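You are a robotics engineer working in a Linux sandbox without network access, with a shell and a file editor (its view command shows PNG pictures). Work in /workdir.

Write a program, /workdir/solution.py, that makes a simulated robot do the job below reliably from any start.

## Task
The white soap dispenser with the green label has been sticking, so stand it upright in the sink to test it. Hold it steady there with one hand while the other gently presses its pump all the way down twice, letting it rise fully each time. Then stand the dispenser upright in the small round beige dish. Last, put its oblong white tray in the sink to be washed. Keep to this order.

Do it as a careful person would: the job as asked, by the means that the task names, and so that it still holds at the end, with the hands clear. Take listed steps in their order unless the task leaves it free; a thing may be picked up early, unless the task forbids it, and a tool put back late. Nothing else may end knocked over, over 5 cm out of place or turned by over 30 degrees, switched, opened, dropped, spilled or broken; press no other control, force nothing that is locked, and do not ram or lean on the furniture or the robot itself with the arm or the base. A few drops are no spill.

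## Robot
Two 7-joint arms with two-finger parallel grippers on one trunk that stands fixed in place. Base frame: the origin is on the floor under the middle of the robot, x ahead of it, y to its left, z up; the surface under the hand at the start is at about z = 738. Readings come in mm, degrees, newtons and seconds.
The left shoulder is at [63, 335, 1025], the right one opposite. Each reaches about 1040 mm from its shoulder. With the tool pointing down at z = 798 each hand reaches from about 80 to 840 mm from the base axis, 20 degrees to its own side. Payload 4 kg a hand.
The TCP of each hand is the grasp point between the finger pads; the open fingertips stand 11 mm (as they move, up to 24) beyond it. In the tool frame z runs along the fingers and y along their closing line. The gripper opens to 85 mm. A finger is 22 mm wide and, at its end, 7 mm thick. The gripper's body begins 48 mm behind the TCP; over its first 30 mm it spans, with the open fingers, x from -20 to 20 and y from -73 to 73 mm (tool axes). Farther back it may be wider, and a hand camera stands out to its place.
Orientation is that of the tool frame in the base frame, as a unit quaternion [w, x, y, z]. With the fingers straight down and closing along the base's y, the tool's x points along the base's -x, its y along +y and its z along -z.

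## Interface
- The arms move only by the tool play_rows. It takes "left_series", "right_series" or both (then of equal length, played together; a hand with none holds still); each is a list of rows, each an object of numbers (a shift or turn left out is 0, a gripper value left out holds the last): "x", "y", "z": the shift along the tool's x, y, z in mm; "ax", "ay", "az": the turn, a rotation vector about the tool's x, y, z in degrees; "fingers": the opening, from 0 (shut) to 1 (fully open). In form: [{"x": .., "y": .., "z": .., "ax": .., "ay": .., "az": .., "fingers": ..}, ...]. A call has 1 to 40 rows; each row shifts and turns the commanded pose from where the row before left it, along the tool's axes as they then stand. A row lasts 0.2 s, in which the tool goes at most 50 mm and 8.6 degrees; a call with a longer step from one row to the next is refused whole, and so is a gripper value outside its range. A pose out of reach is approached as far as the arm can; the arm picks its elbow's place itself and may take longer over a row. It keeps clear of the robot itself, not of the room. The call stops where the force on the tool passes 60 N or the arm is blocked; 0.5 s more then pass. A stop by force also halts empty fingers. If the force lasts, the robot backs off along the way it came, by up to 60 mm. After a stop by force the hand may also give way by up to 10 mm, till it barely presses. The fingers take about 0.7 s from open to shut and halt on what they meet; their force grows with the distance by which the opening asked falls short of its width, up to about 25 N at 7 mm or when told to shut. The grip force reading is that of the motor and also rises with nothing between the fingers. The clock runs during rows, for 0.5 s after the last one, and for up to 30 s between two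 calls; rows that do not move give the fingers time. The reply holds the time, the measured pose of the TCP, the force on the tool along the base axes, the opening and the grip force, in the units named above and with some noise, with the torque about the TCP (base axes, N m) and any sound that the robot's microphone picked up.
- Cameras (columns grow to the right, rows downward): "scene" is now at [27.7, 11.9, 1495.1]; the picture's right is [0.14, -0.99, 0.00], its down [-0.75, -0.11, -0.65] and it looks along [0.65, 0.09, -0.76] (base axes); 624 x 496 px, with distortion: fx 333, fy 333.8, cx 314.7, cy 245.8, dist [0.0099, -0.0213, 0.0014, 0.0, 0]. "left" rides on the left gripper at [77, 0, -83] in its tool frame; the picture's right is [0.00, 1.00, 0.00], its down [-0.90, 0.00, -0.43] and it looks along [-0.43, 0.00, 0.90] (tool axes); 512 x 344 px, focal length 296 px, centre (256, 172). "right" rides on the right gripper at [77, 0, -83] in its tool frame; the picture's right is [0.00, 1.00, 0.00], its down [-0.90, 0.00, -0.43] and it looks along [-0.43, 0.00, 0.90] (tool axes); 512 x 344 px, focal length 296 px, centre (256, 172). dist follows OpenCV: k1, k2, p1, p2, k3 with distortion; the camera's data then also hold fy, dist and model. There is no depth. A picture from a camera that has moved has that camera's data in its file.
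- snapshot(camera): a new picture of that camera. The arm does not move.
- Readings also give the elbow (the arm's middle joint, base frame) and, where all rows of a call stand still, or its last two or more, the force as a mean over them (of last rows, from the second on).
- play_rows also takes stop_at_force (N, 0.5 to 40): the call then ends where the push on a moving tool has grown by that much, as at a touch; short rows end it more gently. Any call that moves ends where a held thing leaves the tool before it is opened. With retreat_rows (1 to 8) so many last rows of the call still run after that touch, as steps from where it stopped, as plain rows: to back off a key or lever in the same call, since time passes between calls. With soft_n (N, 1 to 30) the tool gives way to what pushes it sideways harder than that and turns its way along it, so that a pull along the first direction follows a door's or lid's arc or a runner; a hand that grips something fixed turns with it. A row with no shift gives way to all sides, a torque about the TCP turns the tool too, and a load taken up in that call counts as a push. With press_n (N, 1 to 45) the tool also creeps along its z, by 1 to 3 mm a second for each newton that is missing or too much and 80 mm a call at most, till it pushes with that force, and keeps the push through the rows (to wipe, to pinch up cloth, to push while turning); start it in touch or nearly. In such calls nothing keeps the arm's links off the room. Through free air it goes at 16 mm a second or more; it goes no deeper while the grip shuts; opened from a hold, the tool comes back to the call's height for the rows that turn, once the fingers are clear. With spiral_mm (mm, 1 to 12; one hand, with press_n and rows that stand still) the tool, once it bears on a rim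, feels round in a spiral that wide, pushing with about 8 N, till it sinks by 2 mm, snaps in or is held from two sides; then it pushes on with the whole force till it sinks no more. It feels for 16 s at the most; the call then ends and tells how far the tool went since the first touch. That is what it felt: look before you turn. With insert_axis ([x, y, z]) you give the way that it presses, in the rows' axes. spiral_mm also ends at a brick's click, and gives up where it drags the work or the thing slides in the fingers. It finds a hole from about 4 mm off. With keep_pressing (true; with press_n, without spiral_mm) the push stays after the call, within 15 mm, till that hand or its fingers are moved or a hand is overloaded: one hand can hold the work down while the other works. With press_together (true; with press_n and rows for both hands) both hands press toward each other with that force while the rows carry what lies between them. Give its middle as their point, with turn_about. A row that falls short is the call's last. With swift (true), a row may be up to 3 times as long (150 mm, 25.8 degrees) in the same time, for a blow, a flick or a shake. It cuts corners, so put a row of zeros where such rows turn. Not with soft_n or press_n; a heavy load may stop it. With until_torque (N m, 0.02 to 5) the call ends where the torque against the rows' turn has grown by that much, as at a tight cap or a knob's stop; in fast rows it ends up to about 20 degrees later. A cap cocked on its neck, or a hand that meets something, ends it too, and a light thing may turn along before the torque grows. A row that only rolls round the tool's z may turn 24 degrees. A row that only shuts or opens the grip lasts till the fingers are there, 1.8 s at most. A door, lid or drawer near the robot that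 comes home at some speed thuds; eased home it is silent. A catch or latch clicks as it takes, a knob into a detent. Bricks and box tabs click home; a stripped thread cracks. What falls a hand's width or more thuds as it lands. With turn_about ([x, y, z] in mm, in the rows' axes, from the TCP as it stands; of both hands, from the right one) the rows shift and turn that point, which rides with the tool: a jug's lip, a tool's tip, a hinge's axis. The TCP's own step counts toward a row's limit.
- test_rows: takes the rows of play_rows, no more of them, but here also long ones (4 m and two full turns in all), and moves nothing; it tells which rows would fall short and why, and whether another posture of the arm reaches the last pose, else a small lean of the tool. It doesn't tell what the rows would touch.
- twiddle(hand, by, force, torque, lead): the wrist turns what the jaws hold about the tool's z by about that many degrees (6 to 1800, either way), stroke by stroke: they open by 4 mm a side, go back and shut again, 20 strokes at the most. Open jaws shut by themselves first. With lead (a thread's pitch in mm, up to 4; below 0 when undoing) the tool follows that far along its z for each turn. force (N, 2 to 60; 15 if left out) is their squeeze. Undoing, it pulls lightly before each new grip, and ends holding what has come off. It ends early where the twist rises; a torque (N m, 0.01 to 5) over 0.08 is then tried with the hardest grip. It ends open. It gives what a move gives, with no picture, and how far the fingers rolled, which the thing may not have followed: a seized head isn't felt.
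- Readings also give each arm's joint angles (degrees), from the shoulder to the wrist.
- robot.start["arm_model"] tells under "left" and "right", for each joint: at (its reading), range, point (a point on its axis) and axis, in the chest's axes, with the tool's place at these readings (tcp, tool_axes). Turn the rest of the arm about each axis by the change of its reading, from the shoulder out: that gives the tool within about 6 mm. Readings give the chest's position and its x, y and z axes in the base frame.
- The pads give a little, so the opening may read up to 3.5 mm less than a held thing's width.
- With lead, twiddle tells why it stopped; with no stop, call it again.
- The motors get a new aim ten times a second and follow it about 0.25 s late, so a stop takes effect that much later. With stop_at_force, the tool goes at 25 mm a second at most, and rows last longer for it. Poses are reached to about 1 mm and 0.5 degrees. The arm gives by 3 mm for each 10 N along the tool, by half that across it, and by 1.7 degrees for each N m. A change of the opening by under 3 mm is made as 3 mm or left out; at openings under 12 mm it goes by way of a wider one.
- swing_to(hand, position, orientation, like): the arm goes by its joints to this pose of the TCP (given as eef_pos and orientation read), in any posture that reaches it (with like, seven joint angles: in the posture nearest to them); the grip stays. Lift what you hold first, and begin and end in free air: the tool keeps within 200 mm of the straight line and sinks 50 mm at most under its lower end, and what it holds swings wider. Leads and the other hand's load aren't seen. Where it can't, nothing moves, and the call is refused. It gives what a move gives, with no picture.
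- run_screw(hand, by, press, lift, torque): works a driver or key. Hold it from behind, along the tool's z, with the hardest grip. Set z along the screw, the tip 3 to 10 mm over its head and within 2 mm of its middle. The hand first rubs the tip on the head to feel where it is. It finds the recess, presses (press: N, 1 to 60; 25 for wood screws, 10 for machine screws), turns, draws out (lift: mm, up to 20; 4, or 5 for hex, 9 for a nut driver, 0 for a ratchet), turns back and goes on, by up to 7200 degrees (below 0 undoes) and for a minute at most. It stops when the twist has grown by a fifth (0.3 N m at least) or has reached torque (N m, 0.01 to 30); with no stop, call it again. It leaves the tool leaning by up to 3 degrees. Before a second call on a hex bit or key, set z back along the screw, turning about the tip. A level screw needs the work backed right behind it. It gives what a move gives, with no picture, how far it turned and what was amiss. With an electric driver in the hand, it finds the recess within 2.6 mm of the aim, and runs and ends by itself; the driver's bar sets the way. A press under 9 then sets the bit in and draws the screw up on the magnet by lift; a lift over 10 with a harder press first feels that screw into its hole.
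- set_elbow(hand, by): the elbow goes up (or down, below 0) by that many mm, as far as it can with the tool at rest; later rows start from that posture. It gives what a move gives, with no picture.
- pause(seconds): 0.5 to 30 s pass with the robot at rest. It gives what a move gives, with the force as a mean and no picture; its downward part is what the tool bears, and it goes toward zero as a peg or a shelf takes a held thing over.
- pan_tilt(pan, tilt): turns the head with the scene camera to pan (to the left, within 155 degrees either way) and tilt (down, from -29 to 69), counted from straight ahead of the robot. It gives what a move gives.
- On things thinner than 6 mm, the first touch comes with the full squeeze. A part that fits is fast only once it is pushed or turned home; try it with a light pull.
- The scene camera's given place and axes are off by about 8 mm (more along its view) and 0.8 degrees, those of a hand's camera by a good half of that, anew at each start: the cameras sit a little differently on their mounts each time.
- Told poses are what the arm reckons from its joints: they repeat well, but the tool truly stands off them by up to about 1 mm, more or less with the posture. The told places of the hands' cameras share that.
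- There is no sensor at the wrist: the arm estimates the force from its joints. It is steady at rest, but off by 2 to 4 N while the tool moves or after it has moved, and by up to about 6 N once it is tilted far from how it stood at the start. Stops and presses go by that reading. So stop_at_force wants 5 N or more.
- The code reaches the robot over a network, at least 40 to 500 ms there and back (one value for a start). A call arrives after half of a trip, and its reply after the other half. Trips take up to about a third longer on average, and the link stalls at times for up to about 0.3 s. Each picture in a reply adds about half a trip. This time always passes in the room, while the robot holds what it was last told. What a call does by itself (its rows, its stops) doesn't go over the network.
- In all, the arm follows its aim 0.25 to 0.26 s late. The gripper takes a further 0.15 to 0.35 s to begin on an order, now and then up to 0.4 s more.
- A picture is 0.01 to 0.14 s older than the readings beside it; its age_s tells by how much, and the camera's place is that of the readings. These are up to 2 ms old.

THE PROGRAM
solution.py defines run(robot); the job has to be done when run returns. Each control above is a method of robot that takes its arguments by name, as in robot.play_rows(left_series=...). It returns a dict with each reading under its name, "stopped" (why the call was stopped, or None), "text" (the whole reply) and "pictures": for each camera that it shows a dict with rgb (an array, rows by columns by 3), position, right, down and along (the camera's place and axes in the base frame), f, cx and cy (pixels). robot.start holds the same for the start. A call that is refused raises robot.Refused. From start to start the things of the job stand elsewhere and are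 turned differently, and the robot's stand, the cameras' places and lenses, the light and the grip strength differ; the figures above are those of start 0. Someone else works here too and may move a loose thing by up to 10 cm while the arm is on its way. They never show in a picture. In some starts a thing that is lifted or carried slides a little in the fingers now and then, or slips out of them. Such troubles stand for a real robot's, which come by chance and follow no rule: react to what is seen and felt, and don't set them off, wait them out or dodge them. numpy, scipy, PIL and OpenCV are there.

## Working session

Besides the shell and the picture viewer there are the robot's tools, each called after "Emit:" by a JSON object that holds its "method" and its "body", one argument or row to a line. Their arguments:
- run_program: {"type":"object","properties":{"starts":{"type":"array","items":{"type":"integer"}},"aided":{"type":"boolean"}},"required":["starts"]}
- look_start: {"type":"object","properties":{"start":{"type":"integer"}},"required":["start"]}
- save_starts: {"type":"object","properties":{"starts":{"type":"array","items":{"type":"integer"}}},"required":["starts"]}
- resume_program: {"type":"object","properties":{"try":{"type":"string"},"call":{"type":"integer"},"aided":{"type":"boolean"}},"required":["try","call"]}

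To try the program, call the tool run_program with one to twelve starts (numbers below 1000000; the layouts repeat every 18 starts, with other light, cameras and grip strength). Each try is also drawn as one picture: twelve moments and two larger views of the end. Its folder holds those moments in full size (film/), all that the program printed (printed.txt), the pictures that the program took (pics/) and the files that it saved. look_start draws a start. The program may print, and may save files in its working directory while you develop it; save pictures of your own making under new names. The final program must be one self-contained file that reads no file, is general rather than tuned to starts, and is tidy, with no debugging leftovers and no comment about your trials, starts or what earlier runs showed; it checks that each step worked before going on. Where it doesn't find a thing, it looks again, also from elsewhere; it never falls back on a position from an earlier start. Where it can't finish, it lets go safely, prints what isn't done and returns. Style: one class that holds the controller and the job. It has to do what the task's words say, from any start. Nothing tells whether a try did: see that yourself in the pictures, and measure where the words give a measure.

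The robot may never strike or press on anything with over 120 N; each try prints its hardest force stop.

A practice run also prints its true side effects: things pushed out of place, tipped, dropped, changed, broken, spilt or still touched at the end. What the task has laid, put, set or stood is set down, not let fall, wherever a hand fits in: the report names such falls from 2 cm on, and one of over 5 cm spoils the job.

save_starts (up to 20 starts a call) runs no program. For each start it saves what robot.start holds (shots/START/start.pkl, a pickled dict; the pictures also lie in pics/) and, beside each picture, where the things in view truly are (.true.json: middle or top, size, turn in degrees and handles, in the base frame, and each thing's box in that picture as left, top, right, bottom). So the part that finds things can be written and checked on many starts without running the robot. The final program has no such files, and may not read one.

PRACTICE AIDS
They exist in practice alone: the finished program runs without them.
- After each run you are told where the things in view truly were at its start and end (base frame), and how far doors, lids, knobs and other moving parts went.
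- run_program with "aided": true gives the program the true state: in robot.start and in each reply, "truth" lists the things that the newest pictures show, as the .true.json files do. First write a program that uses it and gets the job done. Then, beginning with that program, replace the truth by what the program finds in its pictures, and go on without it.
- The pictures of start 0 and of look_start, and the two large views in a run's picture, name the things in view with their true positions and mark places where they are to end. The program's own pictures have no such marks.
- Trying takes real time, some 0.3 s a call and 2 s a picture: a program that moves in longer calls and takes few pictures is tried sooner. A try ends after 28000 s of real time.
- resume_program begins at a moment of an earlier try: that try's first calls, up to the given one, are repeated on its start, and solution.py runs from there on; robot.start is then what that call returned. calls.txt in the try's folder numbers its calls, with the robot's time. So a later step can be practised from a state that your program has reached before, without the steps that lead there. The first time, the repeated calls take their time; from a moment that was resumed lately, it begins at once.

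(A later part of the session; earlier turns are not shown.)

```bash
cd /workdir; head -45 runs/009_start0/log.txt | cut -c1-200; echo; sed -n 18,64p runs/009_start7/log.txt | cut -c1-200
```

```text
1 snap left
   SEE pads 1 [-0.9, 0.4, 3.9] yaw -1 score 0.92 seen 0.98 
2 snap right
   SEE pads 2 [6.6, -0.3, -2.3] yaw -0 score 0.92 seen 0.97 
3 snap scene
   SEE sink 3 [513.1, -148.0, 736.3] yaw 0 score 0.73 seen 0.93 
   SEE dish 3 [415.7, 508.3, 915.6] yaw 0 score 0.95 seen 1.00 ERR [-5.3, 11.3, 0.6] yaw -35 tilt 0
4 play r 7 4.3 [379.5, -280.3, 1219.9] F [-0.5, 2.1, 1.3] gap 85.1 q [14, 3, 6, 72, 0, 106, 162]  
5 play l 11 7.1 [541.8, 31.5, 1130.0] F [-0.1, 1.1, 1.2] gap 85.1 q [47, 13, -2, 92, 45, 51, 109]  
6 snap left
   SEE disp 6 [754.1, 75.8, 923.5] yaw 93 score 0.88 seen 1.00 ERR [4.1, 0.8, 0.5] yaw 3 tilt 0
7 play l 6 10.2 [644.9, 75.9, 1140.8] F [0.4, 1.2, 0.3] gap 58.3 q [46, 17, 9, 98, 69, 33, 91]  
8 snap left
   SEE disp 8 [751.2, 75.0, 924.1] yaw 90 score 0.87 seen 0.67 ERR [1.2, 0.0, 1.1] yaw -0 tilt 0
9 play l 4 12.2 [691.1, 74.4, 1098.0] F [-1.0, 0.8, 1.2] gap 58.3 q [43, 24, 12, 96, 75, 26, 84]  
10 snap left
   SEE disp 10 [750.0, 74.9, 924.8] yaw 93 score 0.92 seen 0.68 ERR [0.0, -0.1, 1.8] yaw 3 tilt 0
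11 play l 2 14.7 [710.2, 74.6, 1065.7] F [0.6, 1.0, 1.6] gap 58.3 q [44, 28, 15, 96, 82, 22, 75]  
12 snap left
   SEE disp 12 [749.9, 75.1, 924.8] yaw 89 score 0.90 seen 0.74 ERR [-0.1, 0.1, 1.8] yaw -1 tilt 0
13 play l 5 16.9 [750.5, 75.7, 1041.8] F [0.2, 1.2, 1.5] gap 58.3 q [41, 34, 16, 91, 85, 19, 72]  
14 play l 1 18.8 [749.9, 75.6, 1042.1] F [0.5, 0.7, 2.3] gap 30.4 q [41, 34, 16, 91, 85, 19, 72]  
15 play l 6 21.4 [750.5, 75.5, 1091.1] F [1.0, 0.1, -1.0] gap 29.9 q [37, 30, 9, 87, 72, 24, 90]  
16 play l 19 25.9 [598.5, -48.0, 900.4] F [0.7, 0.5, -1.7] gap 28.4 q [49, 42, 1, 112, 132, 39, 22]  
17 snap left
   SEE disp 17 [599.2, -50.7, 759.2] yaw 73 score 0.37 seen 0.44 ERR [15.2, -11.7, 8.2] yaw 7 tilt 19
18 play l 18 28.7 [599.0, -48.9, 884.3] F [1.1, 1.2, -1.8] gap 28.4 q [48, 44, 0, 112, 133, 41, 20]  9 (left hand): the force on the tool changed by as much 
19 play l 13 30.0 [598.7, -48.6, 884.3] F [1.0, 1.1, -1.7] gap 27.9 q [48, 44, 0, 112, 134, 42, 19]  3 (left hand): the force on the tool changed by as much 
##### Trouble with the step 'stand the dispenser in the sink': the dispenser did not come down on the sink's floor
20 play l 20 34.7 [597.4, -48.5, 900.4] F [1.6, 1.6, -1.5] gap 27.5 q [49, 42, 1, 112, 133, 40, 21]  
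21 snap left
   SEE disp 21 [600.9, -46.0, 759.2] yaw 72 score 0.36 seen 0.45 ERR [21.9, -5.0, 5.2] yaw 5 tilt 23
22 play l 18 37.5 [597.6, -48.7, 882.6] F [1.8, 0.9, -1.6] gap 27.5 q [48, 44, 0, 113, 134, 42, 19]  9 (left hand): the force on the tool changed by as much 
23 play l 12 38.8 [597.7, -49.1, 882.4] F [1.5, 0.6, -1.6] gap 27.3 q [48, 44, 0, 112, 134, 42, 19]  3 (left hand): the force on the tool changed by as much 
##### Trouble with the step 'stand the dispenser in the sink': the dispenser did not come down on the sink's floor
24 play l 20 43.5 [597.8, -47.0, 899.9] F [1.0, 1.3, -2.5] gap 27.3 q [49, 42, 2, 112, 133, 39, 21]  
25 snap left
   SEE disp 25 [595.9, -46.2, 758.5] yaw 74 score 0.39 seen 0.44 ERR [19.9, -6.2, 4.5] yaw 7 tilt 24
26 play l 18 46.4 [598.3, -46.9, 881.7] F [0.9, 0.8, -1.2] gap 27.3 q [48, 44, 1, 113, 135, 41, 18]  9 (left hand): the force on the tool changed by as much 
27 play l 12 47.6 [598.6, -46.9, 881.4] F [0.7, 0.9, -1.4] gap 27.3 q [48, 44, 1, 113, 135, 41, 18]  3 (left hand): the force on the tool changed by as much 
##### Trouble with the step 'stand the dispenser in the sink': the dispenser did not come down on the sink's floor
28 play l 20 53.0 [597.0, -47.5, 900.8] F [0.4, 0.9, -1.2] gap 27.3 q [50, 42, 3, 113, 133, 39, 20]  
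29 snap left
   SEE disp 29 [593.5, -44.6, 761.3] yaw 75 score 0.34 seen 0.38 ERR [18.5, -4.6, 6.3] yaw 8 tilt 25
30 play l 18 56.0 [597.8, -47.9, 880.9] F [1.7, 0.7, -1.8] gap 27.3 q [49, 44, 2, 113, 135, 42, 18]  10 (left hand): the force on the tool changed by as muc 

11 play l 2 17.4 [695.0, -31.5, 1064.6] F [-1.4, 2.6, -2.3] gap 58.4 q [50, 35, 9, 84, 72, 34, 82]  
12 snap left
   SEE disp 12 [734.7, -32.4, 923.9] yaw -88 score 0.88 seen 0.73 ERR [-0.3, -0.4, 0.9] yaw 2 tilt 0
13 play l 5 20.4 [734.4, -33.1, 1041.1] F [-2.9, 1.4, -1.5] gap 58.4 q [47, 40, 9, 79, 72, 32, 83]  
14 play l 1 22.1 [734.7, -32.8, 1041.7] F [-2.1, 2.3, -2.1] gap 30.4 q [47, 40, 9, 79, 72, 32, 83]  
15 play l 6 24.2 [735.1, -32.7, 1091.6] F [-2.0, 2.3, -7.1] gap 30.4 q [44, 37, 4, 74, 65, 37, 95]  
16 play l 16 28.3 [608.1, -66.9, 899.1] F [-1.7, 1.6, -4.9] gap 30.4 q [49, 43, 1, 108, 130, 38, 24]  
17 snap left
   SEE disp 17 [607.4, -66.8, 782.2] yaw -102 score 0.92 seen 0.32 ERR [-1.6, 0.2, 1.2] yaw 3 tilt 0
18 play l 19 33.6 [608.2, -67.1, 856.6] F [-1.0, 2.9, -2.3] gap 30.4 q [48, 49, 0, 109, 135, 42, 18]  18 (left hand): the force on the tool changed by as muc 
19 play l 1 35.3 [607.3, -67.0, 856.7] F [-0.3, 1.8, -2.5] gap 58.8 q [48, 49, 0, 109, 135, 43, 18]  
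20 play l 6 37.4 [569.2, -56.5, 877.7] F [0.7, 3.4, -2.6] gap 58.8 q [51, 44, -1, 115, 133, 45, 18]  
21 snap left
   SEE disp 21 [608.0, -67.1, 739.3] yaw -106 score 0.81 seen 0.74 ERR [-0.0, -0.1, 1.3] yaw -1 tilt 0
22 play l 1 39.5 [570.5, -56.7, 879.7] F [-0.8, 2.0, -2.9] gap 58.8 q [51, 44, -1, 115, 132, 45, 18]  
23 snap left
   SEE disp 23 [607.4, -67.2, 739.1] yaw -104 score 0.81 seen 0.72 ERR [-0.6, -0.2, 1.1] yaw 1 tilt 0
24 play l 5 42.3 [607.3, -67.4, 856.3] F [-2.4, 2.3, -2.1] gap 58.8 q [48, 49, -1, 109, 135, 43, 19]  
25 play l 1 44.5 [607.7, -67.4, 856.6] F [-2.3, 2.7, -1.8] gap 30.4 q [48, 49, -1, 109, 135, 43, 18]  
26 play r 12 47.8 [608.3, -67.9, 1002.2] F [0.6, -1.5, 1.3] gap 0.0 q [30, 44, 11, 49, -8, 87, 98]  
27 play r 3 49.2 [607.6, -67.1, 960.9] F [0.6, -2.0, 3.9] gap 0.0 q [30, 45, 10, 55, -7, 80, 99]  
28 snap right
   SEE pump 28 [607.3, -66.8, 738.6] yaw -105 score 0.87 seen 0.64 ERR [-0.7, 0.2, 0.6] yaw -0 tilt 0
29 play r 4 51.8 [607.0, -67.3, 929.5] F [1.5, -1.0, 1.3] gap 0.0 q [30, 46, 10, 59, -7, 76, 99]  
30 play r 2 53.1 [607.7, -67.2, 926.5] F [0.3, -1.7, 3.6] gap 0.0 q [30, 46, 10, 59, -7, 75, 99]  
31 play r 2 54.4 [607.4, -67.0, 925.0] F [-0.3, -1.8, 6.9] gap 0.0 q [30, 46, 10, 60, -7, 75, 99]  
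32 play r 2 55.7 [607.8, -67.0, 923.6] F [-1.2, -1.5, 11.9] gap 0.0 q [30, 46, 9, 60, -7, 74, 99]  
33 play r 2 57.1 [607.6, -66.7, 922.3] F [0.5, -0.8, 13.4] gap 0.0 q [30, 46, 9, 60, -7, 74, 99]  
34 play r 2 58.4 [607.6, -66.9, 921.1] F [-1.6, -1.8, 16.8] gap 0.0 q [30, 46, 9, 60, -7, 74, 99]  
35 play r 2 59.6 [607.7, -66.8, 919.3] F [-2.3, -1.2, 20.6] gap 0.0 q [30, 46, 9, 60, -7, 74, 99]  
36 play r 1 60.7 [607.8, -66.6, 918.6] F [-3.1, -1.9, 23.0] gap 0.0 q [30, 46, 9, 60, -7, 74, 99]  
37 play r 1 61.8 [607.9, -66.7, 918.2] F [-3.1, -1.9, 24.7] gap 0.0 q [30, 46, 9, 60, -7, 73, 99]  
38 play r 1 62.9 [608.0, -66.7, 917.3] F [-3.4, -1.8, 27.1] gap 0.0 q [30, 46, 9, 60, -7, 73, 99]  
39 play r 1 64.0 [607.9, -66.7, 916.5] F [-3.7, -2.6, 28.5] gap 0.0 q [30, 46, 9, 61, -7, 73, 99]  
40 play r 1 65.0 [608.0, -66.9, 915.9] F [-4.6, -2.9, 30.8] gap 0.0 q [30, 46, 9, 61, -7, 73, 99]  
41 play r 1 66.1 [608.3, -66.7, 915.0] F [-6.2, -2.6, 32.3] gap 0.0 q [30, 46, 10, 61, -8, 73, 99]  
42 play r 1 67.2 [608.1, -66.9, 914.4] F [-6.5, -2.6, 34.2] gap 0.0 q [30, 46, 10, 61, -8, 73, 99]  
43 play r 1 68.2 [608.4, -66.6, 914.0] F [-7.3, -3.1, 35.7] gap 0.0 q [30, 46, 10, 61, -8, 73, 99]  
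44 play r 1 69.3 [608.6, -66.5, 913.5] F [-8.7, -3.3, 38.9] gap 0.0 q [30, 46, 10, 61, -8, 72, 99]  
45 play r 1 70.4 [608.5, -66.5, 913.5] F [-8.0, -3.2, 39.9] gap 0.0 q [30, 46, 10, 61, -8, 72, 99]  
46 play r 7 72.7 [607.1, -68.5, 933.9] F [2.0, -1.1, 0.5] gap 0.0 q [30, 47, 10, 56, -7, 79, 99]  
47 play r 15 76.6 [379.6, -279.7, 1220.3] F [-0.3, -0.3, 1.6] gap 0.0 q [13, 2, 5, 72, 0, 105, 162]  
##### Trouble with the step 'press the pump twice': the right hand fell short of its goal
48 play r 12 80.6 [607.3, -68.5, 1000.8] F [1.1, 0.0, 2.4] gap 0.0 q [29, 44, 8, 48, -5, 88, 97]  
49 play r 3 82.8 [607.9, -66.2, 961.3] F [1.8, -0.4, 1.7] gap 0.0 q [30, 45, 9, 55, -7, 81, 98]  
50 snap right
   SEE pump 50 [607.1, -67.3, 738.7] yaw -105 score 0.86 seen 0.63 ERR [-0.9, -0.3, 0.7] yaw -0 tilt 0
```

View /workdir/runs/009_start0/film.png

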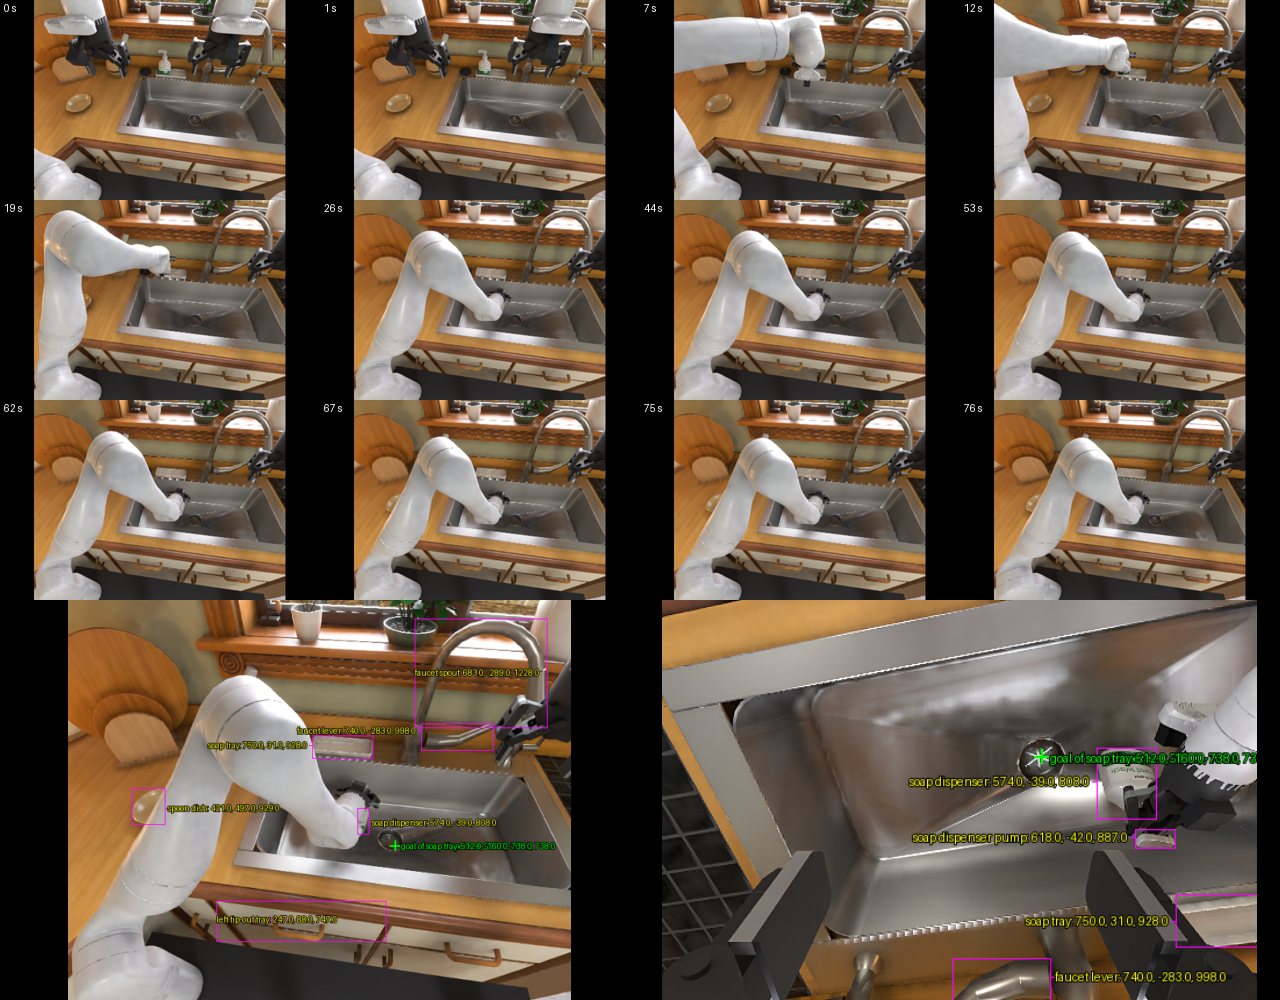

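```bash
cd /workdir; cat dev/vis.py
```

```text
"""Test the soap dispenser in the sink, stand it in the dish and put its tray in the sink.

Things are found by matching their outlines to the edges in a picture. Lengths are in mm, angles
in degrees; a pose is a position and a matrix whose columns are its axes, in the base frame.
"""

import cv2
import numpy as np
from scipy.spatial.transform import Rotation

UP = np.array([0.0, 0.0, 1.0])

SINK_FLOOR, COUNTER, DECK, DISH_FLOOR = 738.0, 915.0, 919.0, 921.0
CARRY_HEIGHT = 1095.0

COLLAR_HEIGHT, COLLAR_PITCH = 118.0, 30.0
PUMP_TOP, PUMP_STROKE = 165.0, 13.0
COLLAR_STATIONS = ((110, 100), (60, 55), (39, 22))  # back and up from the collar, far to near
TRAY_WALL, TRAY_FLOOR = 38.0, 4.0

FULL_OPENING, SHUT_TIP, WRIST = 85.0, 23.0, 310.0
LEFT_SHOULDER, WRIST_REACH = np.array([63.0, 335.0, 1025.0]), 700.0
CAMERA_PLACE = np.array([77.0, 0.0, -83.0])
CAMERA_AXES = np.array([[0, 1, 0], [-0.9024, 0, -0.431], [-0.431, 0, 0.9024]]).T


def turn(axis, degrees):
    return Rotation.from_euler(axis, degrees, degrees=True).as_matrix()


def heading(degrees):
    return turn("z", degrees)[:, 0]


def yaw_of(axes):
    return np.degrees(np.arctan2(axes[1, 0], axes[0, 0]))


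def wrap(degrees, period=360):
    return (degrees + period / 2) % period - period / 2


def aim(azimuth, pitch):
    """Tool axes with the fingers toward an azimuth and pitched down, the camera beneath them."""
    return turn("z", azimuth) @ turn("y", 90 + pitch)


def pinch(azimuth, tilt, lean):
    """Tool axes that close along an azimuth, with the wrist tilted back and leant to the left."""
    return turn("z", azimuth) @ turn("y", -tilt) @ aim(-90, 90 - lean)


def apart(a, b):
    return np.linalg.norm((a - b)[:2])


# Shapes: convex solids and flat openings, in mm, standing on their origin.

def slab(half_x, half_y, radius, *heights, shift=0.0):
    """Points round a rectangle with rounded corners, at each of the heights."""
    angles = np.radians(np.arange(7.5, 360, 15))
    x = shift + np.sign(np.cos(angles)) * (half_x - radius) + radius * np.cos(angles)
    y = np.sign(np.sin(angles)) * (half_y - radius) + radius * np.sin(angles)
    return np.vstack([np.column_stack([x, y, np.full(len(x), z)]) for z in heights])


def rod(radius, *heights, shift=0.0):
    return slab(radius, radius, radius, *heights, shift=shift)


def box(xs, ys, zs):
    return np.array([[x, y, z] for x in xs for y in ys for z in zs], float)


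BODY = [np.vstack([slab(36.8, 22.2, 21.2, 0), slab(39.8, 25.2, 24.2, 6, 69.7),
                   slab(38.1, 24.2, 23.2, 77.1), slab(34.9, 22.2, 21.2, 81.8), rod(13.8, 104.1)]),
        rod(13.1, 100, 117.5), rod(15.7, 117.1, 131.3)]
PUMP = {"solids": [np.vstack([slab(11.3, 10.6, 6, 153.9, 164),
                              slab(3, 4.9, 2, 153.9, 164, shift=35.5)])]}
DISPENSER = {"solids": BODY + PUMP["solids"] + [rod(4.3, 131, 154)], "yaws": np.arange(0, 360, 20)}
TRAY = {"solids": [np.vstack([slab(98, 38, 9, 0), slab(100, 40, 11, 4, 17)])],
        "openings": [slab(96, 36, 7, 18)], "yaws": np.arange(0, 180, 3)}
DISH = {"solids": [rod(62.5, 26.5)], "yaws": [0]}
SINK = {"solids": [box((-223, 285), (-413, 411), [181])],
        "openings": [box((-180, 180), (-369, 371), [181]), rod(40, 0)],
        "yaws": np.arange(-12, 13, 1.5)}
PADS = {"solids": [box([11], (44.5 * s, 49.9 * s), (-26.9, 7.7)) for s in (1, -1)],
        "openings": [box((-9.6, 11), (42.5 * s, 44.5 * s), (-27, 9.1)) for s in (1, -1)],
        "yaws": [0]}


def fingers(gap):
    """Solids that cover a gripper's fingers at this opening, in the tool frame."""
    tip = 11 + 57 * (np.sqrt(1 - ((gap / 2 - 5) / 57) ** 2) - 0.753)
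    y = gap / 2
    return [solid * [1, side, 1] for side in (1, -1) for solid in (
        np.vstack([box((-12, 12), (y - 1, y + 8), [tip + 1]),
                   box((-12, 12), (y - 1, y + 16), (tip - 38, tip - 12))]),
        np.vstack([box((-14, 14), (y - 1, y + 28), [tip - 34]), box((-20, 20), (10, 75), [-55])]))]


# Outline matching

DIRECTIONS = 16


def make_view(picture, origin, axes):
    """A picture with its camera and its edge strength for each outward direction."""
    light = np.sqrt(cv2.GaussianBlur(picture["rgb"].astype(np.float32), (0, 0), 0.9) + 8)
    gx, gy = (cv2.Sobel(light, cv2.CV_32F, *d, scale=1 / 8) for d in ((1, 0), (0, 1)))
    size = gx * gx + gy * gy + 1e-4
    edges = []
    for angle in np.arange(DIRECTIONS) * 2 * np.pi / DIRECTIONS:
        fall = -(gx * float(np.cos(angle)) + gy * float(np.sin(angle)))
        fall *= (fall * fall / size) ** 2
        edges.append(np.maximum(fall[..., 2], 0.5 * np.abs(fall).max(axis=2)))
    return {"origin": origin, "axes": axes, "edges": np.array(edges), "rgb": picture["rgb"],
            "focal": np.array([picture["f"], picture.get("fy", picture["f"])]),
            "centre": np.array([picture["cx"], picture["cy"]]) - 0.5,
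            "dist": picture.get("dist"), "hidden": np.zeros(light.shape[:2], np.uint8)}


def project(view, points):
    local = (points - view["origin"]) @ view["axes"]
    flat = local[..., :2] / np.maximum(local[..., 2:], 5)
    if view["dist"] is not None:
        square = np.minimum((flat * flat).sum(-1, keepdims=True), 2.5)
        flat = flat * (1 + view["dist"][0] * square + view["dist"][1] * square ** 2)
    return flat * view["focal"] + view["centre"]


def hide(view, solids, position, axes):
    """Mark what these solids cover in the view as not seen."""
    for solid in solids:
        pixels = project(view, solid @ axes.T + position).round().astype(np.int32)
        cover = cv2.fillConvexPoly(np.zeros_like(view["hidden"]), cv2.convexHull(pixels), 1)
        view["hidden"] |= cv2.dilate(cover, np.ones((7, 7), np.uint8))


def outline(view, shape, position, axes, count=160):
    """Points on the shape's outline as the view sees it, and their outward image normals."""
    solids = len(shape["solids"])
    loops = []
    for part in shape["solids"] + shape.get("openings", []):
        points = part @ axes.T + position
        pixels = project(view, points).astype(np.float32)
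        order = cv2.convexHull(pixels, returnPoints=False)[:, 0]
        order = np.append(order, order[0])
        sides = np.diff(pixels[order], axis=0)
        lengths = np.linalg.norm(sides, axis=1) + 1e-6
        loops.append((points[order], pixels[order], sides[:, ::-1] * [1, -1] / lengths[:, None],
                      np.append(0, np.cumsum(lengths))))
    spacing = sum(loop[3][-1] for loop in loops) / count
    found, normals = [], []
    for index, (corners, _, outward, way) in enumerate(loops):
        at = np.arange(spacing / 2, way[-1], spacing)
        points = np.column_stack([np.interp(at, way, corners[:, k]) for k in range(3)])
        free = np.ones(len(at), bool)
        for other, (_, rim, out, _) in enumerate(loops[:solids]):
            if index < solids and other != index:
                offsets = project(view, points)[:, None] - rim[:-1]
                free &= (offsets * out).sum(-1).max(axis=1) > 1
        found.append(points[free])
        normals.append(outward[np.searchsorted(way, at) - 1][free] * (1 if index < solids else -1))
    return np.vstack(found), np.vstack(normals)


def direction_of(normals):
    angles = np.arctan2(normals[:, 1], normals[:, 0])
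    return np.round(angles / (2 * np.pi) * DIRECTIONS).astype(int) % DIRECTIONS


def sharpness(edges):
    return edges / (edges + 0.12)


def edge_offsets(view, points, normals, reach):
    """For each outline point: seen or not, pixels to its edge along the normal, its strength."""
    steps = np.arange(-reach - 0.5, reach + 0.6, 0.5)
    pixels = project(view, points)
    height, width = view["hidden"].shape
    seen = ((pixels > 2) & (pixels < [width - 3, height - 3])).all(axis=1)
    seen[seen] = view["hidden"][tuple(pixels[seen].round().astype(int).T[::-1])] == 0
    line = (pixels[:, None] + steps[:, None] * normals[:, None]).clip(0, [width - 1, height - 1])
    line[..., 1] += height * direction_of(normals)[:, None]
    profile = cv2.remap(view["edges"].reshape(-1, width), line.astype(np.float32), None,
                        cv2.INTER_LINEAR)
    before, here, after = profile[:, :-2], profile[:, 1:-1], profile[:, 2:]
    merit = sharpness(here) * (here >= np.maximum(before, after))
    merit *= np.exp(-0.5 * (steps[1:-1] / reach) ** 2)
    best = np.arange(len(points)), merit.argmax(axis=1)
    fine = (after - before)[best] / (2 * (2 * here - before - after)[best] + 1e-6)
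    offsets = steps[1:-1][best[1]] + 0.5 * fine.clip(-0.5, 0.5)
    return seen, offsets, sharpness(here[best]) * (merit[best] > 0) * seen


def refine(view, shape, position, axes, spread, reach=6):
    """Draw a pose onto the edges; spread is how far it may go (x, y, z in mm, then degrees)."""
    spread = np.array(spread, float)
    moved = np.zeros(6)
    for width in np.maximum([reach, reach, reach / 2, reach / 2, 2, 2], 2):
        points, normals = outline(view, shape, position, axes, 260)
        _, offsets, strength = edge_offsets(view, points, normals, width)
        shifts = [np.broadcast_to(e, points.shape) for e in np.eye(3)]
        shifts += [np.cross(e, points - position) * np.pi / 180 for e in np.eye(3)]
        pixels = project(view, points)
        slopes = np.column_stack([((project(view, points + 0.1 * shift) - pixels) * normals).sum(1)
                                  for shift in shifts]) * 10 * spread
        spacing = np.median(np.linalg.norm(np.diff(pixels, axis=0), axis=1))
        step = np.zeros(6)
        for _ in range(4):
            misses = (offsets - slopes @ step) / (0.35 * width)
            weighted = slopes.T * (0.1 * min(spacing, 4) * strength / (1 + misses ** 2))
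            step = np.linalg.solve(weighted @ slopes + np.eye(6), weighted @ offsets - moved)
        moved += step
        position = position + step[:3] * spread[:3]
        axes = Rotation.from_rotvec(step[3:] * spread[3:], degrees=True).as_matrix() @ axes
    points, normals = outline(view, shape, position, axes, 260)
    seen, offsets, strength = edge_offsets(view, points, normals, 2)
    support = (np.minimum(strength / 0.6, 1) * np.exp(-0.5 * (offsets / 1.3) ** 2)).sum()
    return {"position": position, "axes": axes, "seen": seen.mean(),
            "score": support / max(seen.sum(), 1),
            "merit": (support + 0.35 * (~seen).sum()) / len(seen)}


def search(view, shape, near, span, yaws=None, spread=(20, 20, 2, 0, 0, 15), rest=np.eye(3)):
    """The best pose of the shape on the level of near, within span (x, y, z) of it."""
    pixel = np.linalg.norm(near - view["origin"]) / view["focal"][0]
    step = max(3.0, 3 * pixel)
    slack = int(np.ceil(0.6 * step / pixel))
    kernel = np.ones((2 * slack + 1,) * 2, np.uint8)
    scores = np.array([cv2.dilate(sharpness(e), kernel) for e in view["edges"]])
    scores[:, view["hidden"] > 0] = 0.3
    scores = np.pad(scores, ((0, 0), (1, 1), (1, 1)), constant_values=0.3)
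    limit = np.array(scores.shape[:0:-1]) - 1
    grid = box(*(np.arange(-(s // step), s // step + 1) * step for s in span))
    tiles = np.unique(np.round(grid / (30 * step)), axis=0, return_inverse=True)[1].ravel()
    candidates = []
    for tile in range(tiles.max() + 1):
        places = near + grid[tiles == tile]
        anchor = places.mean(axis=0)
        for yaw in shape["yaws"] if yaws is None else yaws:
            axes = turn("z", yaw) @ rest
            points, normals = outline(view, shape, anchor, axes, 110)
            pixels = project(view, places[:, None] + (points - anchor)) + 1.5
            u, v = pixels.clip(0, limit).astype(int).transpose(2, 0, 1)
            means = scores[direction_of(normals), v, u].mean(axis=1)
            for _ in range(2):
                best = means.argmax()
                candidates.append((means[best], places[best], axes))
                means[np.linalg.norm(places - places[best], axis=1) < 2.5 * step] = 0
    candidates.sort(key=lambda candidate: -candidate[0])
    fits = [refine(view, shape, place, axes, spread, slack + 3) for _, place, axes in candidates[:8]]
    return max(fits, key=lambda fit: fit["merit"])
```

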